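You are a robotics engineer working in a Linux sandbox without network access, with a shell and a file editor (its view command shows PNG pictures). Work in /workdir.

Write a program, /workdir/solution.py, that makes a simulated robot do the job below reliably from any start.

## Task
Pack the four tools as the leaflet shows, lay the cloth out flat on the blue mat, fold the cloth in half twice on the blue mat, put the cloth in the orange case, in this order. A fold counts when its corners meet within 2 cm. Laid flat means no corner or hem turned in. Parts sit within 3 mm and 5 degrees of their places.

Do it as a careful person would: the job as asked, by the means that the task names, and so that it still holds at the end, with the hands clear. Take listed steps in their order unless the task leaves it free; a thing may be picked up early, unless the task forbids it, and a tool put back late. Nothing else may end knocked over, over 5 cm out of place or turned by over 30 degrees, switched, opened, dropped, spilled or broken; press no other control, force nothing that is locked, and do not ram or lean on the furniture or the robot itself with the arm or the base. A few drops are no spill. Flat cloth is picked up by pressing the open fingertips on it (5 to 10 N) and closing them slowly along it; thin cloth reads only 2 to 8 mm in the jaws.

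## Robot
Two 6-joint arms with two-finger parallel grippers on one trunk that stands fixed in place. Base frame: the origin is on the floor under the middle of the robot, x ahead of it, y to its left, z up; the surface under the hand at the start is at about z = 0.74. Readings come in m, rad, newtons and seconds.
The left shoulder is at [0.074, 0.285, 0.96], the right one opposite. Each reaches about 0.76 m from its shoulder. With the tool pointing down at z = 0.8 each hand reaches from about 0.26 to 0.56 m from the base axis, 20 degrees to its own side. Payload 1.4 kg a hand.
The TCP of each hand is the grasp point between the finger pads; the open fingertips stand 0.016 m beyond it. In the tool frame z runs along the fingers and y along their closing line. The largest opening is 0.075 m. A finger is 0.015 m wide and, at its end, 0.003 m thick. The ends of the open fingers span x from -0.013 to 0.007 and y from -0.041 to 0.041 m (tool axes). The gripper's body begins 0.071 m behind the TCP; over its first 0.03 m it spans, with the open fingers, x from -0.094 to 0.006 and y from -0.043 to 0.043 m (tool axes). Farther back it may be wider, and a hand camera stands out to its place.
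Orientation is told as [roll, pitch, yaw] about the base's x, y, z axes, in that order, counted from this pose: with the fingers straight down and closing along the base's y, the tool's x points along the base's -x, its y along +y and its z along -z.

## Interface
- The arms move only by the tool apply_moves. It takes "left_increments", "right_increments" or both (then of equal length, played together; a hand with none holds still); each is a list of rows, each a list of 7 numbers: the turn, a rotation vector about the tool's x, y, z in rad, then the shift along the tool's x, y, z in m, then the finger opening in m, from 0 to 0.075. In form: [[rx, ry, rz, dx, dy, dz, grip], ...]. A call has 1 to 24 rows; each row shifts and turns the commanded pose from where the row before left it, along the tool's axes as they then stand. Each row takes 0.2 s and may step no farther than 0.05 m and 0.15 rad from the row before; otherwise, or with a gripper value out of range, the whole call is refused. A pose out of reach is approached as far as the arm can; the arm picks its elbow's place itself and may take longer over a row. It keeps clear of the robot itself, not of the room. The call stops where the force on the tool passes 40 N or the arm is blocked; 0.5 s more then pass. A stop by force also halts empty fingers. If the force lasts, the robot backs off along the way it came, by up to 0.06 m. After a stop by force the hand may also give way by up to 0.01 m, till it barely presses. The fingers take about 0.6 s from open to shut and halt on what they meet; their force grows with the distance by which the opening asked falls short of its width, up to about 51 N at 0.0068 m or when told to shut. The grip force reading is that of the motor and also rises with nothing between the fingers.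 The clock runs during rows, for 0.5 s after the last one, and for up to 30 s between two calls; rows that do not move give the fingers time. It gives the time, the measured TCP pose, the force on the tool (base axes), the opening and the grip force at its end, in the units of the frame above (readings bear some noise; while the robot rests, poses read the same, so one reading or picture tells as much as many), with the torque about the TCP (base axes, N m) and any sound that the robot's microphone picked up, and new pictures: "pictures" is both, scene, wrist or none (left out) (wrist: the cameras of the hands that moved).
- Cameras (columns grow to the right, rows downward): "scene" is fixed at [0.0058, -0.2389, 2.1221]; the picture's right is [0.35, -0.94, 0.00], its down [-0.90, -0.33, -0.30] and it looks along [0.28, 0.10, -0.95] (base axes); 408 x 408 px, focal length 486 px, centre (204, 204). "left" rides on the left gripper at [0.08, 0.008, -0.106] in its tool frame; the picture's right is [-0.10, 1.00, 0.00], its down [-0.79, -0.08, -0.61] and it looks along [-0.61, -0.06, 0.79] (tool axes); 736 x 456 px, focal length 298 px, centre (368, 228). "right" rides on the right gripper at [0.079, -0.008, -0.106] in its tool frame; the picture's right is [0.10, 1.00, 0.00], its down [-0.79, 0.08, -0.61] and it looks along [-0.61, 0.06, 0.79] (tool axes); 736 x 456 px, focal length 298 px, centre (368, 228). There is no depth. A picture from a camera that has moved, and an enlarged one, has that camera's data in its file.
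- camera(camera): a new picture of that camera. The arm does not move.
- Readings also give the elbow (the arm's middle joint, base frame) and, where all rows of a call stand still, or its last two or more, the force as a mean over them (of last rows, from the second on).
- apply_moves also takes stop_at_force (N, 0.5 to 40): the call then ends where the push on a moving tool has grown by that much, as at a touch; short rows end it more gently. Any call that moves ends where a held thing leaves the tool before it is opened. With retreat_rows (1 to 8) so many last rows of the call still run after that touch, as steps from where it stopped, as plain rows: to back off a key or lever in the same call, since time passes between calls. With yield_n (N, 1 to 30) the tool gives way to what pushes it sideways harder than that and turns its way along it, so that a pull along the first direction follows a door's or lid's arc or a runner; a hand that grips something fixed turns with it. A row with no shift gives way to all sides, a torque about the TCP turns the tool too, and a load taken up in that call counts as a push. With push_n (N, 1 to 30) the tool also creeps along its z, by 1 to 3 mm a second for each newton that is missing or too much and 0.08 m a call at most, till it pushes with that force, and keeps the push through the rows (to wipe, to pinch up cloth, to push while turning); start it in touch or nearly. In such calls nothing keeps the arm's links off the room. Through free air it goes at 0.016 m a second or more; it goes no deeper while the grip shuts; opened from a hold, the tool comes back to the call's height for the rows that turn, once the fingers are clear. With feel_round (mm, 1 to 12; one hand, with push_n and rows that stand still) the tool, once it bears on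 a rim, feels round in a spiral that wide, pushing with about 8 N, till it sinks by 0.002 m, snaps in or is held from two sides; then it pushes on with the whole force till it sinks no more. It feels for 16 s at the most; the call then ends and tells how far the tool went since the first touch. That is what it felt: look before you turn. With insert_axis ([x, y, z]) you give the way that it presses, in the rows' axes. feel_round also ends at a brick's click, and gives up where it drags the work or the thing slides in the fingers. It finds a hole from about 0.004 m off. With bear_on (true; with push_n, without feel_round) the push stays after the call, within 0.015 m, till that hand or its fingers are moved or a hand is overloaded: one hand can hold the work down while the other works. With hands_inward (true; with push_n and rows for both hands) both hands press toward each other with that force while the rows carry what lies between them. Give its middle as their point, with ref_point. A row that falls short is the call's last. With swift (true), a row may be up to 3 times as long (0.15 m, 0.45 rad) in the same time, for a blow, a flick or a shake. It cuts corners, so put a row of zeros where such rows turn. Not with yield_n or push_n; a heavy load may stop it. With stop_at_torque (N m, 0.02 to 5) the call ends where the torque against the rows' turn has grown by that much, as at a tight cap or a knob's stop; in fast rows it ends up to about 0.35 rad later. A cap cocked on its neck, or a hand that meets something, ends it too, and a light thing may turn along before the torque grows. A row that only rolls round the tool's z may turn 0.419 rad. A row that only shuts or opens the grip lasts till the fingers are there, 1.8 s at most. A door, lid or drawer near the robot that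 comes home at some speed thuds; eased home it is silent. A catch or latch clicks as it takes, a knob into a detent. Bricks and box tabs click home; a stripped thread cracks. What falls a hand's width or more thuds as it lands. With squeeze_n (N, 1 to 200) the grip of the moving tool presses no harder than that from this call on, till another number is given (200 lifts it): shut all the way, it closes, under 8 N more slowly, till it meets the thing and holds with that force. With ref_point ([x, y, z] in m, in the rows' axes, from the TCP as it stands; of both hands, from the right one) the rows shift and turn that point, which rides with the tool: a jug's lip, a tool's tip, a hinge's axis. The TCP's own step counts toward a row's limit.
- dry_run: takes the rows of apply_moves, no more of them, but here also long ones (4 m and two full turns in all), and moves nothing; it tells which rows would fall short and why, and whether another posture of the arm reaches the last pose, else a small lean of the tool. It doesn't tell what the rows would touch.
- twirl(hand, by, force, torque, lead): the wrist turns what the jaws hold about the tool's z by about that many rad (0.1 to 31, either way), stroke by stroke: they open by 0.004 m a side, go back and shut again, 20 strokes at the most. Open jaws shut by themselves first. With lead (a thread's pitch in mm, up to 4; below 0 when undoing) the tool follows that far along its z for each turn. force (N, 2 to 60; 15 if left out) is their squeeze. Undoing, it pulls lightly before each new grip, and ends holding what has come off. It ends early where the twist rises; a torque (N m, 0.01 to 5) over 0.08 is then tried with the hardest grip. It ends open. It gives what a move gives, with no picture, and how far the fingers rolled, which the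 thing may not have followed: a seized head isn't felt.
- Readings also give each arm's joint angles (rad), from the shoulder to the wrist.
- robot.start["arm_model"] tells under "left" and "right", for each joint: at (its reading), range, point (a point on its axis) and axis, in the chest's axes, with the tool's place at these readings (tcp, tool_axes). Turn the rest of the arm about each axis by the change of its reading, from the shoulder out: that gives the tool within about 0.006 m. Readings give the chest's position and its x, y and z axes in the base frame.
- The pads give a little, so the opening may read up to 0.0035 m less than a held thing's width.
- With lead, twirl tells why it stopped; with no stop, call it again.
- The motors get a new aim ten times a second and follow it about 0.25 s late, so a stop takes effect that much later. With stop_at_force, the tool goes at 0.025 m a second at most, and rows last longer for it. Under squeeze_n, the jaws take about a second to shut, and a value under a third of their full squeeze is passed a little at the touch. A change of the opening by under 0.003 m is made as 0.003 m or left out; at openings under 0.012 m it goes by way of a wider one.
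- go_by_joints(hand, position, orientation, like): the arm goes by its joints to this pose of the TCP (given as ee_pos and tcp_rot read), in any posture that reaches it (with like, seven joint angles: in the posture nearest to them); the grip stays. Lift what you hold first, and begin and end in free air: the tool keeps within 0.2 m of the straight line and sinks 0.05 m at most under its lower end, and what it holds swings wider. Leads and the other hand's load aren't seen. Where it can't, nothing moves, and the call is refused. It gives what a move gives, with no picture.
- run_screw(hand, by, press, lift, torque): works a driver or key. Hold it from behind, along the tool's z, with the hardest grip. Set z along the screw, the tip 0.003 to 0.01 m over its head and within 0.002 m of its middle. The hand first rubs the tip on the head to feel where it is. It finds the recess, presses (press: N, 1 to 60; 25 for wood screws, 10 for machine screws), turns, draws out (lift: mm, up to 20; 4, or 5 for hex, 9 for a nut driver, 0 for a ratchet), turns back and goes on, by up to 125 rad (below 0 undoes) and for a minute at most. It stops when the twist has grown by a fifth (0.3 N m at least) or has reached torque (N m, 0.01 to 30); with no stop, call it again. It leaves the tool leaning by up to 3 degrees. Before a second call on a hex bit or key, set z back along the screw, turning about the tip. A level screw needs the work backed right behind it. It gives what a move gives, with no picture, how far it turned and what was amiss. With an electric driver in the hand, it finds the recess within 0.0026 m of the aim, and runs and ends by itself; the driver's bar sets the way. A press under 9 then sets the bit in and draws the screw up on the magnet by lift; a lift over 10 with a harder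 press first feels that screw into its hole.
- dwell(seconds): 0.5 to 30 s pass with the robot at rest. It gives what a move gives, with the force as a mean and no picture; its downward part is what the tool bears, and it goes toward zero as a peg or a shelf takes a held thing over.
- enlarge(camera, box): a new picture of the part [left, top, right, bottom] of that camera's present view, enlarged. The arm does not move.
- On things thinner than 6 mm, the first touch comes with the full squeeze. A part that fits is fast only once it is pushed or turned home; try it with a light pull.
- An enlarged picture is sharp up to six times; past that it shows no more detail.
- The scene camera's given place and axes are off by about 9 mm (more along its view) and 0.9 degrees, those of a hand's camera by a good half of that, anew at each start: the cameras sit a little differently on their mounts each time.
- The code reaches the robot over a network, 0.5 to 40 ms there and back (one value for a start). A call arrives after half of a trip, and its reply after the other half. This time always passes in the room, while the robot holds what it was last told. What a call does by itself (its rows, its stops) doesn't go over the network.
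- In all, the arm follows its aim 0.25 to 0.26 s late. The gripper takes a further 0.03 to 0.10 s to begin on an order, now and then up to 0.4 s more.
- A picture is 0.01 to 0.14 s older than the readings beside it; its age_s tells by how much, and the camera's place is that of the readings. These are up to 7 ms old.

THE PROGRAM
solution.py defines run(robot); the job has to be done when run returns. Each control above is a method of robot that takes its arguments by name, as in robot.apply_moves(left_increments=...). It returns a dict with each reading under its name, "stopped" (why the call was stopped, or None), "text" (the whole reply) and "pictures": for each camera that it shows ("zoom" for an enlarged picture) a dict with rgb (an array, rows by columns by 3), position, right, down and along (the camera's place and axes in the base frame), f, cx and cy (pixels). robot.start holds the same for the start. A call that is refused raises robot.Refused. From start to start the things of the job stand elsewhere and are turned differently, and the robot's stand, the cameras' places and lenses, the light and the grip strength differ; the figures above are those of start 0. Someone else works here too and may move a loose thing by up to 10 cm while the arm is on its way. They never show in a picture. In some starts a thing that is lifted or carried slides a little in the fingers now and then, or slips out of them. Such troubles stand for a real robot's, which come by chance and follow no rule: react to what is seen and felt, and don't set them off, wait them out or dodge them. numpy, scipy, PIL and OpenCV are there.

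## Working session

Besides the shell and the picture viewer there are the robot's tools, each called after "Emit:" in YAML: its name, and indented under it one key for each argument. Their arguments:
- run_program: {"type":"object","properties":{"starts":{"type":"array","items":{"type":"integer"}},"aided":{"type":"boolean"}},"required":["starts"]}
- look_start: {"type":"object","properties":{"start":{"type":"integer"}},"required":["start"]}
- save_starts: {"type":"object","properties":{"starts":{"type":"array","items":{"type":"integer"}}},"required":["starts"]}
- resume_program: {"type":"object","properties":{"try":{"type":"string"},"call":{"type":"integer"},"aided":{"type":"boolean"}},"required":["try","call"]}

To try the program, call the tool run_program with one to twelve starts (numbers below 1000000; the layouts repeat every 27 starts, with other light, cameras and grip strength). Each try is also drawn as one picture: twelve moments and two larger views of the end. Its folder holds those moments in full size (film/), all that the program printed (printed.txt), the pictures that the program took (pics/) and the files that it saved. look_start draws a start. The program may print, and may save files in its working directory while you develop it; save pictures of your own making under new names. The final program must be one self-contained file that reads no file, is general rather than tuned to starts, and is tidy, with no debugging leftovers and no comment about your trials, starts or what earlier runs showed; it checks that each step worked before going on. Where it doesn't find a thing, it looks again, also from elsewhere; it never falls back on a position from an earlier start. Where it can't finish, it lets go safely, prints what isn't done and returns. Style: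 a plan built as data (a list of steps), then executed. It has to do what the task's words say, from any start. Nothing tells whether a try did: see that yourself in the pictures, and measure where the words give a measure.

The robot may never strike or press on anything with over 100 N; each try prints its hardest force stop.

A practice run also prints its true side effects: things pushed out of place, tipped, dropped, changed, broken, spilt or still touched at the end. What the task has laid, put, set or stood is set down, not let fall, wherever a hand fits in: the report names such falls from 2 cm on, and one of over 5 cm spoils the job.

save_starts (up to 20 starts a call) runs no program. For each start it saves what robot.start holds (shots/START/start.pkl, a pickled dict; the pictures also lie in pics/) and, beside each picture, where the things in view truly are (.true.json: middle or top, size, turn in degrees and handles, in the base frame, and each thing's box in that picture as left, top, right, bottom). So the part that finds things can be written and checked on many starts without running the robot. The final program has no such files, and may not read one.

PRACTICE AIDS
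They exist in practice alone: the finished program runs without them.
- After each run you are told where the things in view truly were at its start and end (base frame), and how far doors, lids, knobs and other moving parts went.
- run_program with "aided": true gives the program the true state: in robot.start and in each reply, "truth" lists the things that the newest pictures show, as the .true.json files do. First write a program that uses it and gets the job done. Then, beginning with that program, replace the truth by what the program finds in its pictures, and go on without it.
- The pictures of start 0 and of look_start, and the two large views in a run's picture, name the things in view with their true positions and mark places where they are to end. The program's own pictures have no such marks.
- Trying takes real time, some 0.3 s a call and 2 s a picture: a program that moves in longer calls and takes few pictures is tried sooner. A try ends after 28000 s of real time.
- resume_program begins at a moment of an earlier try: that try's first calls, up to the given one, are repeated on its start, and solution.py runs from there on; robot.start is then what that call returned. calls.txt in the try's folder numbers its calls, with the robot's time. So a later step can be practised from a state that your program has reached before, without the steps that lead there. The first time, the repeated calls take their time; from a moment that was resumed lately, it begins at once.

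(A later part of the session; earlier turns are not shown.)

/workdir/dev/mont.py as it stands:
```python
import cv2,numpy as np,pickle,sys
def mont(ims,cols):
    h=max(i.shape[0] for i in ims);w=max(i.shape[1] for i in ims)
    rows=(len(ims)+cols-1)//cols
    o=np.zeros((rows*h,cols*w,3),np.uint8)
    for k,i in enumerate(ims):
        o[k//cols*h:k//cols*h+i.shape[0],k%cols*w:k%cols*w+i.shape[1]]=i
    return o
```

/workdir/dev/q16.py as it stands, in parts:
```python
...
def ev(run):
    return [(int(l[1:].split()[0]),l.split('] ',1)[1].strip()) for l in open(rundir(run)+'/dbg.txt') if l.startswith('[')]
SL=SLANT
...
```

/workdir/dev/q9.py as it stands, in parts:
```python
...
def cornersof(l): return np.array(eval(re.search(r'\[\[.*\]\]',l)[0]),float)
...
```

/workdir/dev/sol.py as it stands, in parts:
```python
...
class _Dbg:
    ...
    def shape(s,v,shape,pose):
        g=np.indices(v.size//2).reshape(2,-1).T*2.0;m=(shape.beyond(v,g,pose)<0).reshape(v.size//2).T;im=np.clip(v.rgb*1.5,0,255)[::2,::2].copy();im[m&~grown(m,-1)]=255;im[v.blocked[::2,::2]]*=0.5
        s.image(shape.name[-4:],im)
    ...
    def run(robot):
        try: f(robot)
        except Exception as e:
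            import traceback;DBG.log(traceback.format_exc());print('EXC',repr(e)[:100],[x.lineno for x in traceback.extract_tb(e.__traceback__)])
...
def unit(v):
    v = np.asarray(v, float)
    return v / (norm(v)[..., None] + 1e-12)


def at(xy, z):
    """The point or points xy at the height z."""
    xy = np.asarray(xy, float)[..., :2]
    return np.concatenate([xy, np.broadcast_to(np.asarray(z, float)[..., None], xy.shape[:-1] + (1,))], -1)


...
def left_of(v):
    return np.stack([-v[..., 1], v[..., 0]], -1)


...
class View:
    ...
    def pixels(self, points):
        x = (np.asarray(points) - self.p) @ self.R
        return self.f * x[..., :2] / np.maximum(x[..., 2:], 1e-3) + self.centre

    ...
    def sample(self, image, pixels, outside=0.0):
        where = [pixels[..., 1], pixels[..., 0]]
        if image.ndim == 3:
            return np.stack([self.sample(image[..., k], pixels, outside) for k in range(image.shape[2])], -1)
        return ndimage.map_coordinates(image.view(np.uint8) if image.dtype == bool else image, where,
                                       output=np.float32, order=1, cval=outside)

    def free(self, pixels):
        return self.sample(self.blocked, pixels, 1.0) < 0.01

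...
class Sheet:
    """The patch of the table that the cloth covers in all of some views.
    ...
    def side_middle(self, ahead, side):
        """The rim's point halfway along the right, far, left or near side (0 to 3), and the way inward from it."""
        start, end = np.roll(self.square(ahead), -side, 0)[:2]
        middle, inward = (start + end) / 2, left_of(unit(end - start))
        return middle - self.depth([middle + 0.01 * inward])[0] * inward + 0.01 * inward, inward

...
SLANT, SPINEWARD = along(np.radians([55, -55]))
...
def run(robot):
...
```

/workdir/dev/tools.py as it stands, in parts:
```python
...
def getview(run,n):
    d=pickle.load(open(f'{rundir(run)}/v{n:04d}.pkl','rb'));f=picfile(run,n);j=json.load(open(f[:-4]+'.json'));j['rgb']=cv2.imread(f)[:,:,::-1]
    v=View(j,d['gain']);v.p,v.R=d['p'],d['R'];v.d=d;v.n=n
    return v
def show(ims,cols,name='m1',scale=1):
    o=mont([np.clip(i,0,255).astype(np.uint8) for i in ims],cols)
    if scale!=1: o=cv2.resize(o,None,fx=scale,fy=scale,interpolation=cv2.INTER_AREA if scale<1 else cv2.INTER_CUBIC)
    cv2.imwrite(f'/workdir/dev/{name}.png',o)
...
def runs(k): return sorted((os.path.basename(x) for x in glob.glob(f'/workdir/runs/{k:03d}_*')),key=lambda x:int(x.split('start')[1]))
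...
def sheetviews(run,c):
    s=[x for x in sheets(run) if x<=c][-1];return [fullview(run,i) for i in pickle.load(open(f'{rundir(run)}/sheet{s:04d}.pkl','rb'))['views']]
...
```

```bash
cd /workdir/dev; cat tools.py | head -120; cat mock.py
```

```text
import glob,pickle,json,os,re,sys
from sol import *
from mont import mont
np.set_printoptions(precision=3,suppress=True,linewidth=160)
def rundir(r): return r if r.startswith('/') else '/workdir/runs/'+r.replace('_s','_start').replace('starttart','start')
def picfile(run,n):
    ns=viewnums(run);f=sorted(glob.glob(f'{rundir(run)}/pics/*.png'),key=lambda x:int(os.path.basename(x).split('_')[0]));return f[len(f)-len(ns)+ns.index(n)]
def viewnums(run): return sorted(int(x[-8:-4]) for x in glob.glob(f'{rundir(run)}/v????.pkl'))
def raw(run,n): return cv2.imread(picfile(run,n))
def getview(run,n):
    d=pickle.load(open(f'{rundir(run)}/v{n:04d}.pkl','rb'));f=picfile(run,n);j=json.load(open(f[:-4]+'.json'));j['rgb']=cv2.imread(f)[:,:,::-1]
    v=View(j,d['gain']);v.p,v.R=d['p'],d['R'];v.d=d;v.n=n
    return v
def show(ims,cols,name='m1',scale=1):
    o=mont([np.clip(i,0,255).astype(np.uint8) for i in ims],cols)
    if scale!=1: o=cv2.resize(o,None,fx=scale,fy=scale,interpolation=cv2.INTER_AREA if scale<1 else cv2.INTER_CUBIC)
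    cv2.imwrite(f'/workdir/dev/{name}.png',o)
def ortho(v,x0,x1,y0,y1,z,res):
    X,Y=np.meshgrid(np.arange(x1,x0,-res),np.arange(y1,y0,-res),indexing='ij')
    return v.sample(v.rgb,v.pixels(at(np.dstack([X,Y]),z)))[...,::-1].copy()
def fit(im,w=736,h=456):
    s=min(w/im.shape[1],h/im.shape[0]);im=cv2.resize(im,None,fx=s,fy=s,interpolation=cv2.INTER_AREA if s<1 else cv2.INTER_CUBIC)
    return cv2.copyMakeBorder(im,0,max(0,h-im.shape[0]),0,max(0,w-im.shape[1]),0)[:h,:w]
def checkpoints(run): return sorted(int(x[-8:-4]) for x in glob.glob(f'{rundir(run)}/state????.pkl'))
def topview(run,n,c=None,half=0.26,res=0.0013,z=0.745):
    v=getview(run,n);t=v.d['truth'].get('cloth');c=v.d['mat'] if c is None else c
    im=np.ascontiguousarray(ortho(v,c[0]-half,c[0]+half,c[1]-half,c[1]+half,z,res))
    if t:
        for k,p in enumerate(t['own_corners']): u=(int((c[1]+half-p[1])/res),int((c[0]+half-p[0])/res));cv2.circle(im,u,2,(0,0,255),-1);cv2.putText(im,str(k),u,0,0.5,(0,0,255),1)
    cv2.putText(im,f'{run[-7:]} {n}',(2,14),0,0.5,(255,255,255),1);return im
def log(run,pat='.',skip='register|travel|viewp|settle',w=190):
    for l in open(rundir(run)+'/dbg.txt').read().splitlines():
        if re.search(pat,l) and not re.search(skip,l):
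            l=re.sub(r'\[(\d+) \d+s \d+r\]',r'\1',l).replace(', ',' ').replace("'",'').replace('stopped in row','').replace('; the commanded pose is now the measured one','');l=re.sub(r' +',' ',l);l=re.sub(r'(?<!\d)0\.','.',l);print(l[:w])
DBG.dump=lambda *a:None
DBG.log=lambda *a:None
def fullview(run,n):
    v=getview(run,n);d=v.d;h=d['hand'];sol=[]
    for k,((p,R),o) in d['poses'].items():
        sol+=[s@R.T+p for s in finger_solids(o)+HAND_BODY+HAND_CAMERA*(k!=h)]
    v.blocked=grown(v.shadow(sol+[PLATFORM]),v.f/45);return v
def drawsheet(run,S,n,c=None,half=0.26,res=0.0019,corners=True):
    c=S.middle if c is None else c;im=topview(run,n,c,half,res)
    px=lambda p:np.round(np.c_[(c[1]+half-np.atleast_2d(p)[:,1])/res,(c[0]+half-np.atleast_2d(p)[:,0])/res]).astype(np.int32)
    cv2.polylines(im,[px(S.rim)],True,(0,0,0),1)
    for u in px(S.hidden) if len(S.hidden) else []: cv2.circle(im,tuple(u),1,(255,0,255))
    for k in S.corners() if corners else []:
        u=px(k.point)[0];good=k.flaw<1;cv2.circle(im,tuple(u),4,(0,255,0) if good else (255,255,255),1)
        if k.flaw<2: cv2.putText(im,f'{k.flaw:.1f}',tuple(u+[4,12]),0,0.4,(255,255,255),1)
        if good:
            for s in k.stretches: cv2.line(im,tuple(u),tuple(px(s[-1])[0]),(0,255,0),1)
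    return im
def sheets(run): return sorted(int(x[-8:-4]) for x in glob.glob(f'{rundir(run)}/sheet????.pkl'))
def sheetpic(run,n,half=0.26,res=0.0019,k=-1):
    d=pickle.load(open(f'{rundir(run)}/sheet{n:04d}.pkl','rb'));V=[fullview(run,i) for i in d['views']]
    return drawsheet(run,Sheet(V),d['views'][k],half=half,res=res)
def finalsheets(run):
    S=sheets(run);C=checkpoints(run);return [S[0] if len(S)<2 or S[1]-S[0]>6 else S[1]]+[max(s for s in S if s<c) for c in C]
def seqpics(run,n=8,half=0.26,res=0.0024):
    ims=[]
    for s in finalsheets(run)[:n]:
        try: ims.append(sheetpic(run,s,half,res))
        except Exception as e: print(run,s,e)
    return ims+[ims[0]*0]*(n-len(ims))
def brief(run):
    o=[]
    for l in open(rundir(run)+'/dbg.txt'):
        if not l.startswith('['): continue
        n=l[1:].split()[0];l=l.split('] ',1)[-1].strip()
        if l.startswith('PINCH'): o.append('P'+''.join(m[0]+('+' if float(m[1])>0.0006 else '-') for m in re.findall(r"'(l|r)\w+': \(([\d.]+)",l)))
        elif l.startswith('hem'): o.append(l[4:])
        elif l.startswith('span'): o.append(l[:9])
        elif l.startswith('TROUB'): o.append(l[8:].split('[')[0])
        elif l.startswith('checkp'): o.append(f'|{n}|')
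        elif l.startswith('!!'): o.append('!'+('slip' if 'left the tool' in l else 'arm' if 'other arm' in l else 'far' if 'out of reach' in l else l[3:60]))
    print(run[-7:],' '.join(o))
def brief(run):
    o=[]
    for l in open(rundir(run)+'/dbg.txt'):
        if not l.startswith('['): continue
        n=l[1:].split()[0];l=l.split('] ',1)[-1].strip()
        if l.startswith('PINCH'): o.append('P'+''.join(m[0]+('+' if float(m[1])>0.0006 else '-') for m in re.findall(r"'(l|r)\w+': \(([\d.]+)",l)))
        elif l.startswith('edge ['): o.append('E'+('+' if l.endswith(' 1.0') else '-'))
        elif l.startswith('apex'): o.append('apex'+l.split()[1][1:])
        elif l.startswith('cloth rel'): o.append('r'+l.split()[-2][1:])
        elif l.startswith('cloth stro'): o.append('s'+l.split()[-2][1:])
        elif l.startswith('TROUB'): o.append(l[8:].split('[')[0].replace('the ',''))
        elif l.startswith('checkp'): o.append(f'|{n}|')
        elif l.startswith('FLAT'): o.append('FLAT')
        elif l.startswith('!!'): o.append('!'+('slip' if 'left the tool' in l else 'arm' if 'other arm' in l else 'far' if 'out of reach' in l else l[3:60]))
    print(run[-7:],' '.join(o))
def runs(k): return sorted((os.path.basename(x) for x in glob.glob(f'/workdir/runs/{k:03d}_*')),key=lambda x:int(x.split('start')[1]))
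def seg(r,a,b,w=200,skip='register|viewp|settle|travel'):
    print('---',r)
    for l in open(rundir(r)+'/dbg.txt').read().splitlines():
        m=re.match(r'\[(\d+) \d+s \d+r\] (.*)',l)
        if m and a<=int(m[1])<=b and not re.match(skip,m[2]):
            print(m[1],re.sub(r'(?<!\d)0\.','.',re.sub(' +',' ',m[2].replace(', ',' ').replace("'",'')))[:w])

def around(r,k=6,after=1,maxn=2,first=0,pat='TROUBLE',skip='register|viewp|travel'):
    L=[l for l in open(rundir(r)+'/dbg.txt').read().splitlines() if l.startswith('[') and not re.search(skip,l)]
    I=[i for i,l in enumerate(L) if re.search(pat,l)][first:first+maxn];print('---',r);last=-1
    for i in I:
        for j in range(max(i-k,last+1),min(i+after,len(L))): print(re.sub(r'(?<!\d)0\.','.',re.sub(' +',' ',re.sub(r'\[(\d+) \d+s \d+r\]',r'\1',L[j]).replace(', ',' ').replace("'",'')))[:170]);last=j

def merged(V,c=None,half=0.22,res=0.0012,label='',z=0.745,rim=None):
    c=V[-1].d['mat'] if c is None else c
    X,Y=np.meshgrid(np.arange(c[0]+half,c[0]-half,-res),np.arange(c[1]+half,c[1]-half,-res),indexing='ij');G=at(np.dstack([X,Y]),z);im=np.zeros(X.shape+(3,));best=np.zeros(X.shape)
    for v in V:
        u=v.pixels(G);w=v.free(u)/norm(G-v.p);m=w>best;im[m]=v.sample(v.rgb,u)[m][:,::-1];best=np.maximum(best,w)
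    im=np.ascontiguousarray(np.clip(im*200/max(np.percentile(im[...,2],90),60),0,255).astype(np.uint8));t=V[-1].d['truth'].get('cloth')
    px=lambda p:(int((c[1]+half-p[1])/res),int((c[0]+half-p[0])/res))
    for k,p in enumerate(t['own_corners'] if t else []): cv2.circle(im,px(p),3,(0,0,255),-1)
    if rim is not None: cv2.polylines(im,[np.array([px(p) for p in rim],np.int32)],True,(0,0,0),1)
    cv2.putText(im,label+(' %.2f'%t['lies_open'] if t else ''),(2,14),0,0.5,(255,255,255),1);return im
def sheetviews(run,c):
    s=[x for x in sheets(run) if x<=c][-1];return [fullview(run,i) for i in pickle.load(open(f'{rundir(run)}/sheet{s:04d}.pkl','rb'))['views']]
def statepic(run,c,**k): return merged(sheetviews(run,c),label=f'{run[9:]}@{c}',**k)

def crop(v,P,half=0.05,size=200,label=''):
"""Kinematic stand-in: perfect tracking, flat-shaded pictures. Only for catching slips in the code."""
import sys,os,pickle,glob,json,runpy,time,copy
import numpy as np,cv2
from scipy.spatial.transform import Rotation
import sol as S
def truths(n):
    T={}
    for f in glob.glob(f'/workdir/shots/{n}/pics/*.true.json'):
        j=json.load(open(f));j=j if isinstance(j,list) else j.get('things',j)
        for x in j: T[x['name']]=x
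    m=T['blue mat']['top']
    T.setdefault('case leaflet',dict(name='case leaflet',size=[0.42,0.193,0.265],centre=[m[0]+0.34,m[1],0.87],yaw=-90))
    T.setdefault('service case',dict(name='service case',size=[0,0,0.036],centre=[m[0]-0.035,m[1]-0.335,0.758],yaw=-90))
    return T
class Refused(Exception): pass
class Mock:
    Refused=Refused
    def __init__(s,n,aided=True):
        s.start=pickle.load(open(f'/workdir/shots/{n}/start.pkl','rb'));s.T=truths(n);s.t=0;s.aided=aided
        s.arm={h:S.Arm(h,s.start) for h in S.SIDE};s.cmd={h:s.arm[h].reading for h in S.SIDE};s.w={h:0.075 for h in S.SIDE};s.extra=None
        if aided: s.start['truth']=list(s.T.values())
    def pose(s,h):
        p,R=s.cmd[h];a=s.arm[h]
        if len(getattr(s,'held',{}))==2 and s.w['left']==s.w['right']==0:
            d=s.cmd[S.OTHER[h]][0]-p;p=p+S.unit(d)*max(S.norm(d)-0.29,0)/2
        q=S.inverse(h,p,R)
        q0=q;f=0
        for _ in range(12):
            tp,tR,pts,ax=a.true_pose(q);tip=tp+0.016*tR[:,2];low=tip[2]-0.006*abs(tR[2,0])
            if f==0 and low>=0.7418: break
            J=np.cross(ax,tip-pts)[:,2];f=f+0.7*(0.742-low)/(J*J/S.STIFFNESS).sum();q=q+0.7*(q0+J/S.STIFFNESS*f-q)
        return S.forward(h,q)[:2]
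    def reply(s):
        r=dict(stopped=None,time_s=s.t,text='',pictures={})
        if s.aided: r['truth']=list(s.T.values())
        for h in s.cmd:
            p,R=s.pose(h);q=S.inverse(h,p,R)
            r.update({h+'_ee_pos':list(p),h+'_tcp_rot':list(Rotation.from_matrix(R@S.DOWN).as_euler('xyz')),h+'_contact_force':[0,0,0],h+'_opening':max(s.w[h],s.tool[2] if h=='right' and getattr(s,'tool',0) else 0.002),h+'_grip_force':0,h+'_wrist_torque':[0,0,0],h+'_joint angles':list(np.insert(q,2,0))})
        return r
    def apply_moves(s,left_increments=None,right_increments=None,**k):
        if left_increments and right_increments: assert len(left_increments)==len(right_increments)
        f=3 if k.get('swift') else 1
        for h,rows in(('left',left_increments),('right',right_increments)):
            if rows is None: continue
            assert 1<=len(rows)<=24;json.dumps(rows);json.dumps(k)
            for r in rows:
                assert S.norm(np.array(r[:3]))<=0.15*f and S.norm(np.array(r[3:6]))<=0.05*f and 0<=r[6]<=0.075,r
                p,R=s.cmd[h];s.cmd[h]=(p+R@r[3:6],R@S.exp_rot(r[:3]));s.w[h]=r[6]
                if S.joint_room(S.inverse(h,*s.cmd[h]))<-0.01: print('MOCK: out of reach',h,np.round(s.cmd[h][0],3))
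        s.cloth()
        s.t+=0.5+0.2*len(left_increments or right_increments)
        return s.reply()
    def things(s):
        T=s.T
        if not hasattr(s,'P'):
            s.P={t.name:S.standing(T.get(t.name,dict(centre=[0.6,-0.5]))['centre'][:2],np.radians(T.get(t.name,dict(yaw=0))['yaw']+90*(t.name!='dusting brush'))) for t in S.TOOLS};s.tool=None
            s.P['service case']=S.standing(np.array(T['service case']['centre'][:2])-[0.037,0],0);s.P['case leaflet']=S.standing(T['case leaflet']['centre'][:2],np.radians(T['case leaflet']['yaw']+90))
        a=s.arm['right'];hand=a.true_pose(S.inverse('right',*s.cmd['right']))[:2]
        if s.tool and s.w['right']>0:
            p,R=s.P[s.tool[0]];s.P[s.tool[0]]=(S.at(p,max(p[2],0.744 if p[1]<s.P['service case'][0][1]+0.1 else 0.742)),R);s.tool=None
        if s.tool: s.P[s.tool[0]]=S.chained(hand,s.tool[1])
        elif s.w['right']==0:
            for t in S.TOOLS:
                p,R=s.P[t.name]
                if S.norm(p+t.height*S.UP-hand[0])<0.01: s.tool=t.name,S.chained(S.inverted(hand),(p,R)),t.widths[int(abs(hand[1][:,1]@R[:,1])>0.5)]
    def cloth(s):
        s.things()
        r=s.reply();[a.read(r) for a in s.arm.values()];tip={h:s.arm[h].tip for h in S.SIDE};st=s.__dict__.setdefault('held',{})
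        if 'cloth' not in s.T or os.environ.get('RECT'): return
        def put(c): s.T['cloth']=dict(s.T['cloth'],own_corners=S.at(np.array(c),0.744).tolist())
        C=np.array(s.T['cloth']['own_corners'])[:,:2];gone=[h for h in st if s.w[h]>0]
        for h in S.SIDE:
            if s.w[h]==0 and tip[h][2]<0.76 and h not in st: st[h]=[tip[h],0]
            if h in st: st[h][1]=max(st[h][1],tip[h][2]);s.top=max(getattr(s,'top',0),tip[h][2])
        if list(st)==['left'] and s.w['left']==0 and st['left'][1]>1.1 and tip['left'][2]<0.8: put(tip['left'][:2]+[[0,0],[-0.03,-0.27],[-0.1,-0.31],[-0.14,-0.24]]) if not getattr(s,'drawn',0) else 0;s.drawn=1
        if len(st)==2 and 0.002<s.w['left']<0.005: pass
        if s.w["left"]==s.w["right"]==0.07 and tip['left'][2]<0.75: put((C.min(0)+C.max(0))/2+S.rectangle([0.154,0.154]))
        if gone:
            mid=sum(tip[h] for h in gone)[:2]/len(gone);d=mid-sum(st[h][0] for h in gone)[:2]/len(gone);lo,hi=C.min(0),C.max(0);c=(lo+hi)/2
            ln=S.unit((tip['left']-tip['right'])[:2]);rect=lambda m,w,hf:put(S.place([*m,S.bearing(w)],S.rectangle(hf)))
            if gone==['right'] and 'left' in st and st['left'][1]>1.1 and st['right'][1]>0.9:
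                put([tip['left'][:2],tip['right'][:2],*[(tip['left']+tip['right'])[:2]/2+[0.2,e] for e in(0,0.001)]]);del st['right'];return
            if len(gone)==2 and st['left'][1]>1.0: put(mid+S.rectangle([0.145,0.154])+[0.135 if mid[0]<0.4 else -0.135,0])
            elif len(gone)==2 and st['left'][1]<0.8: pass
            elif len(gone)==2 and st['left'][1]>0.9: w=-S.left_of(ln);rect(mid-0.065*w,w,[0.077,0.154 if S.norm(tip['left']-tip['right'])>0.2 else 0.077])
            elif gone==['right'] and st['right'][1]>0.79: put(np.array(s.T['service case']['centre'][:2])+[-0.037,0]+S.rectangle([0.075,0.075]))
            st.clear()
    def go_by_joints(s,hand,position,orientation,like=None):
        s.cmd[hand]=(np.array(position),Rotation.from_euler('xyz',orientation).as_matrix()@S.DOWN);return s.reply()
    def dry_run(s,**k): json.dumps(k);return dict(text='ok')
    def dwell(s,seconds): s.t+=seconds;return s.reply()
    def render(s,h,win=None):
        if h=='scene': return s.start['pictures']['scene']
        a=s.arm[h];a.read(s.reply());p,R,_=a.camera(a.q,a.travel);f,cx,cy=297.6,368,228
        if win is not None: k=736/(win[2]-win[0]);f,cx,cy=f*k,(cx-win[0])*k,(cy-win[1])*k
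        pic=dict(rgb=np.full((456,736,3),150,np.uint8),f=f,cx=cx,cy=cy,position=p,right=R[:,0],down=R[:,1],along=R[:,2]);v=S.View(pic,1.0);im=pic['rgb']
        im[v.shadow([S.at(S.rectangle(S.MAT_HALF)+s.T['blue mat']['top'][:2],S.MAT_Z)])]=(40,90,160)
        if 'cloth' in s.T: im[v.shadow([np.array(s.T['cloth']['own_corners'])])]=(200,180,40)
        if s.w[h]==0 and 0.76<a.tip[2]<0.78: im[v.shadow([S.at(a.tip[:2]+S.rectangle([0.03,0.03]),S.MAT_Z)])]=(40,90,160)
        s.things()
        for sh,col in((S.LEAFLET,(170,80,30)),(S.CASE,(170,80,30)),*sorted(zip(S.TOOLS,((20,45,100),(130,30,25),(30,90,45),(60,35,100))),key=lambda x:-S.norm(s.P[x[0].name][0]-p))):
            for c,*solids in sh.layers: im[np.all([v.shadow([S.carried(x,*s.P[sh.name])]) for x in solids],0)]=col if c else (70,70,70)
        if 'cloth' in s.T and np.mean(s.T['cloth']['own_corners'],0)[1]<s.P['service case'][0][1]+0.1: im[v.shadow([np.array(s.T['cloth']['own_corners'])])]=(200,180,40)
        if s.extra: s.extra(v,im)
        im[v.shadow(a.solids(False))]=50
        return pic
    def camera(s,camera): return dict(pictures={camera:s.render(camera)})
    def enlarge(s,camera,box): return dict(pictures={'zoom':s.render(camera,box)})
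def mock_of(n):
    if ':' not in n: return Mock(int(n))
    r,c=n.split(':');m=Mock(int(r.split('start')[1]));st=pickle.load(open(f'/workdir/runs/{r}/state{int(c):04d}.pkl','rb'));m.T.update(st['truth'])
    for h,d in st['arms'].items(): m.cmd[h]=d['command'];m.w[h]=d['grip'];m.arm[h].model=d['model'];m.start[h+'_ee_pos']=d['reading'][0]
    if os.environ.get('RECT'): x0,x1,y0,y1=map(float,os.environ['RECT'].split(','));m.T['cloth']=dict(m.T['cloth'],own_corners=[[x0,y0,.744],[x1,y0,.744],[x1,y1,.744],[x0,y1,.744]])
    if m.T['cloth']['lies_open']<0.35 and not os.environ.get('RECT'): m.T['cloth']=dict(m.T['cloth'],own_corners=S.at(S.place([*m.T['cloth']['centre'][:2],-0.785],S.rectangle([0.076,0.076])),0.744).tolist())
    m.start['time_s']=m.t=st.get('t',0);m.start['truth']=list(m.T.values());return m
if __name__=='__main__':
    os.makedirs('/tmp/mock',exist_ok=True);os.chdir('/tmp/mock')
    for n in sys.argv[1:]:
        for f in glob.glob('/tmp/mock/*'): os.remove(f)
        t=time.time();m=mock_of(n);runpy.run_path('/workdir/solution.py')['run'](m);print(n,'sim',round(m.t),'cpu',round(time.time()-t))
```

```bash
cd /workdir/dev; python q16.py 48 2>&1 | cut -c1-220; cat src/30_arm.py
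```

```text
110 157 flat z [4, 0, 0, 0] len [308, 316, 308, 315] [310 298 311 305] [-4 -1 -4  7] [8 6 8 2] 1.017 [0.385 0.05 ] {right: (0.0029, [-3, -1, -0]), left: (0.0027, [-1, 0, -0])}
     laid  | along 6 across -4 z 6 4 | along 1 across -1 z 0 0 
     once  | along 5 across -3 z 6 5 | along 1 across -1 z 0 0 sides [149 311 151 311] [-2  2 -2 -3] [4 3 5 7] 0.518 [0.396 0.035]
111 106 flat z [3, 0, 4, 0] len [313, 315, 301, 315] [310 295 308 311] [ 0  4  2 -3] [5 3 3 6] 1.011 [0.374 0.086] {right: (0.002, [-1, -1, -2]), left: (0.0049, [-2, -1, -1])}
     laid  | along 2 across -5 z 0 0 | along 5 across -8 z 5 0 
     once  | along 2 across -5 z 0 0 | along 5 across -8 z 5 0 sides [140 302 152 316] [-3  4  3 -5] [ 5  1  3 12] 0.504 [0.363 0.075]
114 107 flat z [9, 3, 0, 0] len [311, 309, 313, 310] [310 302 305 305] [ 1 -4 -1  9] [5 8 5 3] 1.006 [0.416 0.025] {right: (0.0029, [-3, -0, -0]), left: (0.0082, [1, 0, 1])}
     laid  | along 0 across -3 z 10 0 | along 23 across -19 z 0 9 
     once  | along 0 across -3 z 10 0 | along 22 across -20 z 0 10 sides [153 311 145 311] [-2  4 -2 -4] [4 2 4 9] 0.512 [0.41  0.019]
117 173 flat z [1, 0, 8, 0] len [299, 308, 309, 317] [310 303 303 298] [-2 -1  4 -1] [4 4 9 8] 1.011 [0.383 0.101] {right: (0.0078, [-0, 0, 1]), left: (0.002, [0, 2, -0])}
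     laid  | along 8 across -10 z 2 4 | along 13 across 9 z 0 6 
     once  | along 2 across -7 z 2 4 | along 13 across 9 z 0 6 sides [147 312 137 314] [-2  0 -2 -4] [ 3  4  4 14] 0.51 [0.368 0.077]
120 126 flat z [0, 0, 0, 0] len [310, 306, 311, 310] [304 302 304 299] [-4 -2  1 -5] [10  6  3  8] 1.014 [0.373 0.065] {right: (0.0048, [-0, -0, -1]), left: (0.0041, [-2, -1, -0])}
     laid  | along 9 across -18 z 0 0 | along 3 across -12 z 0 0 
     once  | along 9 across -18 z 0 0 | along 3 across -12 z 0 0 sides [144 310 142 321] [-2 12  1 -7] [ 4  2  3 16] 0.498 [0.363 0.031]
121 178 flat z [0, 9, 0, 14] len [309, 305, 302, 308] [304 304 295 304] [-4 -2 -2  0] [8 6 6 6] 1.007 [0.442 0.022] {right: (0.0059, [-1, -1, -2]), left: (0.0034, [-0, -0, -1])}
     laid  | along 0 across 4 z 5 0 | along 3 across 8 z 15 2 
     once  | along 0 across -5 z 0 5 | along 2 across 8 z 15 2 sides [149 315 141 317] [ 0 -2  2 -2] [2 4 4 9] 0.512 [0.407 0.012]
125 104 flat z [0, 0, 0, 0] len [310, 310, 309, 310] [304 303 305 303] [-3 -2  2 -2] [7 5 2 6] 1.007 [0.387 0.047] {right: (0.0035, [0, -1, 1]), left: (0.0051, [-1, 0, 0])}
     laid  | along 6 across 0 z 0 0 | along 7 across 0 z 0 0 
     once  | along 8 across -5 z 0 0 | along 5 across 5 z 0 0 sides [148 312 148 311] [-3  3  2 -6] [7 2 3 9] 0.513 [0.402 0.043]
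127 245 flat z [0, 0, 0, 0] len [309, 304, 309, 311] [304 301 304 299] [-2 -7  0  2] [ 7 10  6  5] 1.01 [ 0.397 -0.057] {right: (0.0024, [-1, -1, 1]), left: (0.0053, [0, 0, 0])}
     laid  | along 8 across -10 z 0 0 | along 24 across -31 z 0 10 
     once  | along 8 across -11 z 0 0 | along 23 across -32 z 0 10 sides [139 316 144 311] [ 2  5 -2 -4] [ 3  6  7 15] 0.503 [ 0.376 -0.063]
129 187 flat z [0, 0, 0, 0] len [302, 312, 304, 314] [304 296 306 297] [-5 -4 -5  2] [9 7 8 5] 1.011 [0.462 0.04 ] {right: (0.0025, [0, -0, -1]), left: (0.0022, [1, 1, 0])}
     laid  | along 1 across 1 z 0 1 | along 2 across 3 z 0 1 
     once  | along 1 across 1 z 0 1 | along 2 across 3 z 0 1 sides [151 312 143 305] [-3  2 -2 -4] [4 4 5 8] 0.509 [0.452 0.037]
130 180 flat z [0, 0, 0, 0] len [313, 314, 305, 313] [307 295 309 309] [-2 -4  0  2] [9 7 5 4] 1.022 [ 0.354 -0.057] {right: (0.0066, [-2, 1, -0]), left: (0.0045, [-1, 1, 0])}
     laid  | along 16 across -4 z 5 5 | along 4 across -6 z 0 0 
     once  | along 15 across -4 z 5 5 | along 4 across -5 z 0 0 sides [147 316 143 312] [ 0  3  1 -4] [ 8 10  4  6] 0.504 [ 0.37  -0.068]
# ------------------------------------------------------------- calibration

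OFFSET, SAG, BASE_SHIFT, BASE_TURN, MOUNT_SHIFT, MOUNT_TURN = (
    slice(0, 6), slice(6, 12), slice(12, 15), slice(15, 18), slice(18, 21), slice(21, 24))
MODEL_MEAN = np.r_[np.zeros(6), np.radians([0, 0.05, 0.1, 0.22, 0.3, 0]), 0, 0, 0, 0, -0.017, 0, np.zeros(6)]
MODEL_SPREAD = np.r_[np.radians([1, 1, 1, 2.5, 2.5, 3]), np.radians([0.01, 0.05, 0.15, 0.2, 0.4, 0.05]),
                     0.025, 0.025, 0.008, 0.006, 0.006, 0.04, [0.006] * 3, [0.008] * 3]
VIEW_SPREAD = np.diag(np.r_[[0.0006] * 3, [0.002] * 3] ** 2)
STIFFNESS = np.array([80, 80, 80, 12, 12, 12.0])
PLAY_BY_TRAVEL = np.radians([-0.12, 0, 0, 0, -0.04, -0.05])
PLAY_BY_WEIGHT = np.radians([0, 0, 0, 0.12, 0.09, 0.1])


class Arm:
    """One arm: its readings, its command, and a model of where its hand and camera truly are."""

    def __init__(self, hand, start):
        self.hand = hand
        self.model = MODEL_MEAN.copy()
        self.spread = np.diag(MODEL_SPREAD ** 2)
        self.sightings = []
        self.load = None
        self.travel = np.zeros(6)
        self.q = None
        self.read(start)
        self.command, self.adrift = self.reading, False
        self.grip = min(self.opening, OPEN)
        camera = View(start["pictures"][hand])
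        self.gain = camera.gain
        p, R = self.reading
        self.mount = R.T @ (camera.p - p), R.T @ camera.R

    def read(self, reply):
        hand = self.hand
        self.reading = (np.array(reply[hand + "_ee_pos"], float),
                        Rotation.from_euler("xyz", reply[hand + "_tcp_rot"]).as_matrix() @ DOWN)
        self.angles = [float(angle) for angle in reply[hand + "_joint angles"]]
        q = inverse(hand, *self.reading)
        if joint_room(q) < -0.05:
            q = np.delete(self.angles, 2)
        if self.q is not None:
            self.travel = np.clip(self.travel + (q - self.q) / 0.003, -1, 1)
        self.q = q
        self.opening = reply[hand + "_opening"]
        self.force = np.array(reply.get(hand + "_mean force", reply[hand + "_contact_force"]), float)

    def slack(self, q, travel):
        torque = gravity_torque(self.hand, q)
        return (self.model[OFFSET] + self.model[SAG] * torque + PLAY_BY_TRAVEL * travel
                + PLAY_BY_WEIGHT * np.tanh(torque / 0.05))

    def true_pose(self, q, travel=0):
        p, R, points, axes = forward(self.hand, q + self.slack(q, travel))
        turn, base = exp_rot(self.model[BASE_TURN]), shoulder(self.hand)
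        shift = base + self.model[BASE_SHIFT] - turn @ base
        return p @ turn.T + shift, turn @ R, points @ turn.T + shift, axes @ turn.T

    @property
    def pose(self):
        return self.true_pose(self.q, self.travel)[:2]

    def joints_for(self, p, R):
        """The joint readings at which the hand truly has a pose."""
        turn, base = exp_rot(self.model[BASE_TURN]), shoulder(self.hand)
        q = inverse(self.hand, base + (p - base - self.model[BASE_SHIFT]) @ turn, turn.T @ R)
        return q - self.slack(q - self.model[OFFSET], 0)

    def strained(self, q, force):
        """The posture to command so that the soft arm, held up in the posture q, pushes with its fingertips."""
        p, R, points, axes = forward(self.hand, q)
        return q + np.cross(axes, (p + TIP * R[..., 2])[..., None, :] - points) @ force / STIFFNESS

    def pressing(self, p, R, newtons, sideways=(0.0, 0.0)):
        return self.true_pose(self.strained(self.joints_for(p, R), at(sideways, -newtons)))[:2]

    @property
    def holding(self):
        return self.grip == 0 and self.opening > 0.0006

    @property
    def tip(self):
        p, R = self.pose
        return p + TIP * R[:, 2]

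    @property
    def balls(self):
        return link_balls(*self.true_pose(self.q))

    def solids(self, with_camera):
        p, R = self.pose
        return [s @ R.T + p for s in finger_solids(self.opening) + HAND_BODY + HAND_CAMERA * with_camera]

    def lens(self):
        """The camera's place and axes in the tool frame."""
        return self.mount[0] + self.model[MOUNT_SHIFT], exp_rot(self.model[MOUNT_TURN]) @ self.mount[1]

    def camera(self, q, travel):
        """The camera's true pose and the slopes of that pose by the model's values."""
        p, R, points, axes = self.true_pose(q, travel)
        lens_p, lens_R = self.lens()
        eye = p + R @ lens_p
        slopes = np.zeros((6, len(self.model)))
        slopes[:, OFFSET] = np.hstack([np.cross(axes, eye - points), axes]).T
        slopes[:, SAG] = slopes[:, OFFSET] * gravity_torque(self.hand, q)
        slopes[:3, BASE_SHIFT] = np.eye(3)
        slopes[:, BASE_TURN] = np.hstack([np.cross(np.eye(3), eye - points[0]), np.eye(3)]).T
        slopes[:3, MOUNT_SHIFT] = slopes[3:, MOUNT_TURN] = R
        return eye, R @ lens_R, slopes

    def learn(self, view, evidence):
        """Take in a view that was registered on the mat."""
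        information, gradient = evidence
        soften = np.linalg.inv(np.eye(6) + information @ VIEW_SPREAD)
        self.sightings.append((self.q, self.travel, view.p, view.R, soften @ information, soften @ gradient))
        self.refit()

    def refit(self):
        for _ in range(3):
            normal = np.diag(MODEL_SPREAD ** -2.0)
            pull = normal @ (self.model - MODEL_MEAN)
            for q, travel, seen_p, seen_R, information, gradient in self.sightings:
                p, R, slopes = self.camera(q, travel)
                gap = np.r_[p - seen_p, log_rot(R @ seen_R.T)]
                normal += slopes.T @ information @ slopes
                pull += slopes.T @ (information @ gap + gradient)
            self.spread = np.linalg.inv(normal)
            self.model = self.model - self.spread @ pull
```

```bash
cd /workdir/dev; python - <<'E'
from q16 import *
for r,a,b in (('048_start110',177,191),('048_start120',145,160),('048_start127',266,282),('048_start130',200,216),('048_start129',205,220)):
    seg(r,a,b,w=150)
E
```

```text
--- 048_start110
177 checkpoint 177 sheet_views
177 sides [149 311 151 311] [-2 2 -2 -3] [4 3 5 7] .518 [.396 .035]
177 plan [[55.0 32.0] [-124.0 19.0]] .0 .16
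180 pressed 5.0 {right: [-4.0 -3.0 2.0]}
181 pushed [-4. -3. .] .0188
182 cloth bared [[486 -111 750] [236 56 743] [232 60 743] [494 -112 752]] .51 .758
184 touch {right: [-2.8 1.6]}
186 touch {right: [-1.4 -.6]}
187 pressed 18.0 {right: [-5.0 -5.0 -1.0]}
188 shut {right: (.0082 [-1.0 1.0 -1.0])}
190 beneath .26 .0019
190 cloth edge [[465 -117 748] [238 42 744] [235 42 743] [464 -117 748]] .47 .779
--- 048_start120
145 checkpoint 145 sheet_views
145 sides [144 310 142 321] [-2 12 1 -7] [ 4 2 3 16] .498 [.363 .031]
145 plan [[56.0 31.0] [-124.0 25.0]] .0 .21
148 pressed 5.0 {right: [1.0 -6.0 1.0]}
149 pushed [ 1. -6. .] .0163
150 cloth bared [[472 -118 743] [446 -111 743] [203 50 743] [210 53 743]] .49 .757
152 touch {right: [-8.3 -12.8]}
154 touch {right: [1.7 -1.4]}
155 pressed 18.0 {right: [4.0 4.0 -1.0]}
156 shut {right: (.0019 [-2.0 2.0 -1.0])}
158 beneath 1.0 .0019
158 cloth edge [[471 -117 743] [407 -109 743] [205 20 743] [210 53 743]] .49 .777
--- 048_start127
266 checkpoint 266 sheet_views
266 sides [139 316 144 311] [ 2 5 -2 -4] [ 3 6 7 15] .503 [ .376 -.063]
266 plan [[55.0 31.0] [56.0 -14.0]] .0 .58
269 pressed 5.0 {right: [-3.0 -5.0 3.0]}
270 pushed [-3. -5. .] .0169
271 cloth bared [[468 -215 743] [456 -211 744] [205 -40 743] [247 -39 753]] .51 .757
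273 touch {right: [-11.1 -11.1]}
275 touch {right: [2.7 1.4]}
277 touch {right: [1.2 .7]}
278 pressed 18.0 {right: [2.0 3.0 2.0]}
279 shut {right: (.007 [-1.0 1.0 1.0])}
281 beneath 1.0 .0018
281 cloth edge [[468 -215 743] [427 -215 743] [208 -55 743] [244 -45 757]] .49 .779
--- 048_start130
200 checkpoint 200 sheet_views
200 sides [147 316 143 312] [ 0 3 1 -4] [ 8 10 4 6] .504 [ .37 -.068]
200 plan [[57.0 31.0] [-120.0 26.0]] .0 .23
203 pressed 5.0 {right: [-3.0 -2.0 1.0]}
204 pushed [-3. -2. .] .0179
205 cloth bared [[461 -216 747] [209 -46 743] [209 -44 743] [476 -207 750]] .5 .758
207 touch {right: [-13.1 -11.2]}
209 touch {right: [4.9 1.0]}
211 touch {right: [-2.9 -2.6]}
212 pressed 18.0 {right: [3.0 7.0 -1.0]}
213 shut {right: (.0069 [-1.0 .0 -1.0])}
215 beneath 1.0 .0018
215 cloth edge [[438 -215 743] [214 -60 743] [209 -44 743] [475 -207 751]] .49 .777
--- 048_start129
205 checkpoint 205 sheet_views
205 sides [151 312 143 305] [-3 2 -2 -4] [4 4 5 8] .509 [.452 .037]
205 plan [[55.0 32.0] [-124.0 18.0]] .01 .13
208 pressed 5.0 {right: [-1.0 -4.0 2.0]}
209 pushed [-1. -4. .] .0199
210 cloth bared [[530 -112 744] [290 60 744] [280 67 744] [532 -117 743]] .51 .759
212 touch {right: [-3.0 -1.0]}
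214 touch {right: [-2.2 -.9]}
216 touch {right: [.8 1.0]}
217 pressed 18.0 {right: [-2.0 -2.0 -1.0]}
218 shut {right: (.006 [1.0 -1.0 -1.0])}
220 beneath .04 .0022
220 cloth edge [[510 -115 744] [293 44 744] [285 47 744] [510 -118 743]] .46 .776
```

```bash
cd /workdir/dev; cat > q17.py <<'E'
from q16 import *
def strip(run,n,c,inward,half=0.05,res=0.0004,z=0.743):
    v=getview(run,n)
    A,B=np.meshgrid(np.arange(half*1.4,-half*0.6,-res),np.arange(half,-half,-res),indexing='ij')
    G=at(c+A[...,None]*inward+B[...,None]*left_of(inward),z)
    im=np.ascontiguousarray(v.sample(v.rgb,v.pixels(G))[...,::-1].clip(0,255).astype(np.uint8))
    y=int(half*1.4/res);cv2.line(im,(0,y),(im.shape[1],y),(0,0,255),1)
    for k in (10,20,30): cv2.line(im,(0,y-int(k/1000/res)),(12,y-int(k/1000/res)),(0,0,255),1)
    cv2.putText(im,f'{run[-3:]}@{n}',(2,14),0,0.5,(255,255,255),1);return im
if __name__=='__main__':
  ims=[]
  for r,ns in (('048_start110',(177,179,184,186,190)),('048_start120',(145,147,152,154,158)),('048_start127',(266,268,273,275,281)),('048_start130',(200,202,207,209,215))):
    S=Sheet(sheetviews(r,ns[0]));e,i=S.side_middle(SLANT,3)
    V=sheetviews(r,ns[0]);best=max(V,key=lambda v:v.free(v.pixels(at(e[None],0.743))).all()*unit(v.p-at(e,0.743))[2])
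    ims+=[strip(r,n,e,i) for n in (best.n,)+ns[1:]]
  show(ims,5)
E
python q17.py
```

```text
(no output)
```

View /workdir/dev/m1.png

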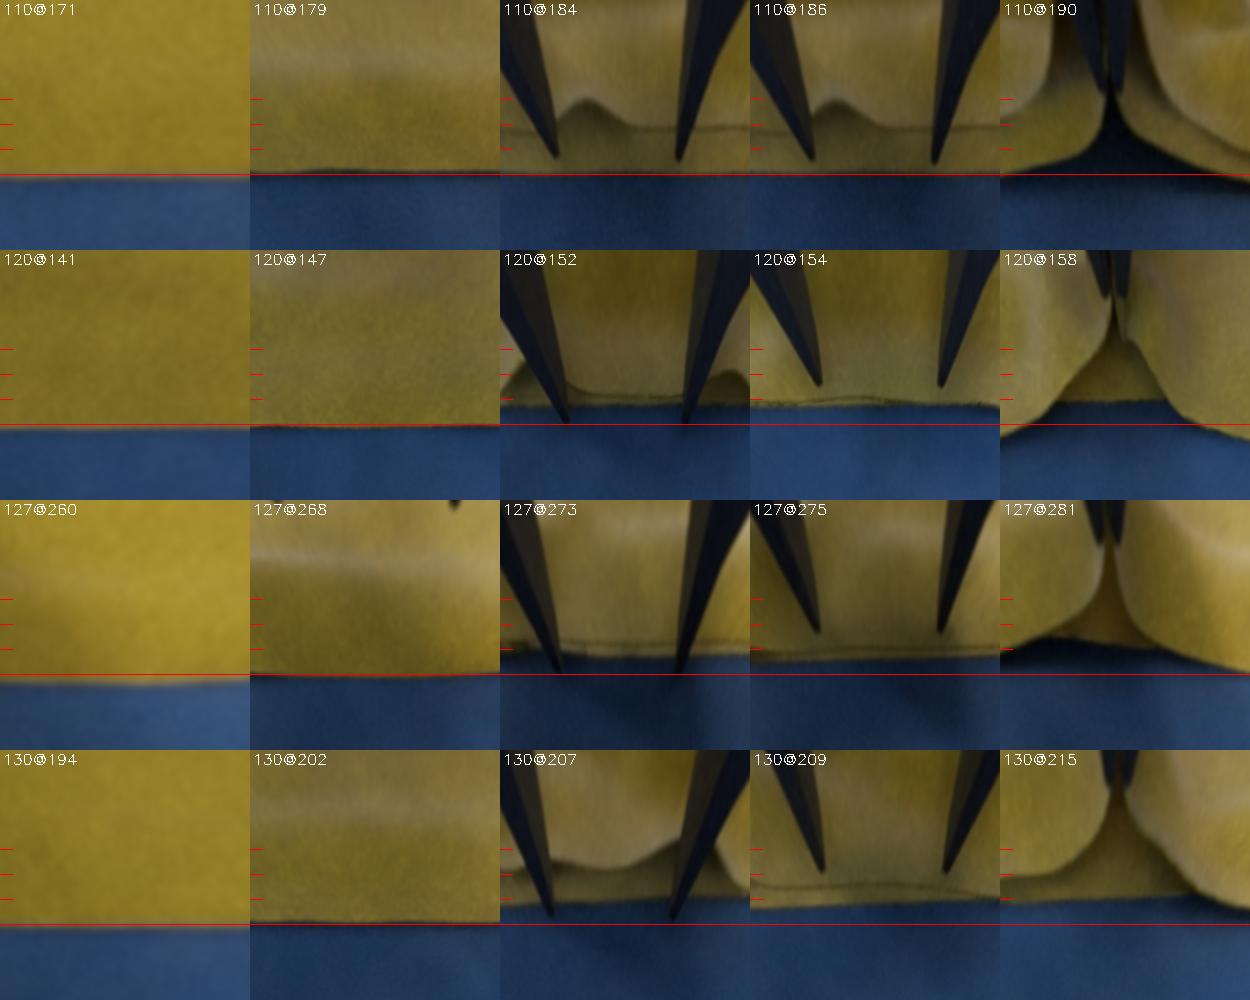

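```bash
cd /workdir/dev; cat > q18.py <<'E'
from q16 import *
def fold1(r):
    E=ev(r)
    for i,(n,l) in enumerate(E):
        if not l.startswith('cloth flat'): continue
        j=next((k for k in range(i,len(E)) if E[k][1].startswith(('cloth once','cloth failed'))),None)
        if j is None: continue
        F=cornersof(l);far=F[:,0]>F[:,0].mean();left=F[:,1]>F[:,1].mean();idx=lambda f,s:int(np.flatnonzero((far==f)&(left==s))[0])
        o=''
        for _,x in E[i+1:j+1]:
            if x.startswith('PINCH'): o+=' pin '+' '.join(re.findall(r"\((0\.\d+)",x))
            if x.startswith(('cloth hung','cloth laid','cloth once')):
                C=cornersof(x);o+=' '+x[6:10]
                for s in (False,True):
                    d=C[idx(True,s)]-C[idx(False,s)]
                    o+=' [%d %d %d]'%(-d[:2]@SL,d[:2]@left_of(SL),-d[2])
                if 'hung' in x: o+=' z'+str((C[:,2].min()-742).astype(int))
        print(r[:3],r[-3:],o)
if __name__=='__main__':
  for k in sys.argv[1:]:
    for r in runs(int(k)):
        try: fold1(r)
        except Exception as e: print(r,e)
E
echo "lower minus upper: [protrudes, leftward, lower-by] right, left"; python q18.py 48 | cut -c1-200
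```

```text
lower minus upper: [protrudes, leftward, lower-by] right, left
048 110  pin 0.0023 0.0019 hung [-5 11 -3] [-2 1 1] z38 laid [-6 -4 2] [-1 -1 0] once [-5 -3 1] [-1 -1 0]
048 111  pin 0.002 0.0018 hung [-4 0 1] [-13 1 0] z40 laid [-2 -5 0] [-5 -8 5] once [-2 -5 0] [-5 -8 5]
048 114  pin 0.0023 0.002 hung [-13 0 -5] [-2 -8 -6] z40 laid [0 -3 10] [-23 -19 -9] once [0 -3 10] [-22 -20 -10]
048 117  pin 0.002 0.002 hung [-1 1 -4] [-6 2 5] z37 laid [-8 -10 -2] [13 -9 6] once [-2 -7 -2] [13 -9 6]
048 120  pin 0.0019 0.0019 hung [-5 -14 1] [-3 -2 1] z42 laid [-9 -18 0] [-3 -12 0] once [-9 -18 0] [-3 -12 0]
048 121  pin 0.0017 0.0017 hung [-11 10 -4] [-6 8 -2] z37 laid [0 4 5] [-3 8 13] once [0 5 5] [-2 8 13]
048 125  pin 0.0019 0.0019 hung [-1 2 1] [-7 3 -2] z38 laid [-6 0 0] [-7 0 0] once [8 5 0] [-5 5 0]
048 127  pin 0.0024 0.0018 hung [-1 -1 2] [-8 -24 -5] z41 laid [-8 -10 0] [-24 -31 -10] once [-8 -11 0] [-23 -32 -10]
048 129  pin 0.0022 0.002 hung [-1 -1 2] [-2 -4 1] z42 laid [1 -1 1] [-2 3 -1] once [1 -1 1] [-2 3 -1]
048 130  pin 0.0018 0.0018 hung [-3 10 -2] [-6 0 5] z39 laid [-16 -4 0] [-4 -6 0] once [-15 -4 0] [-4 -5 0]
```

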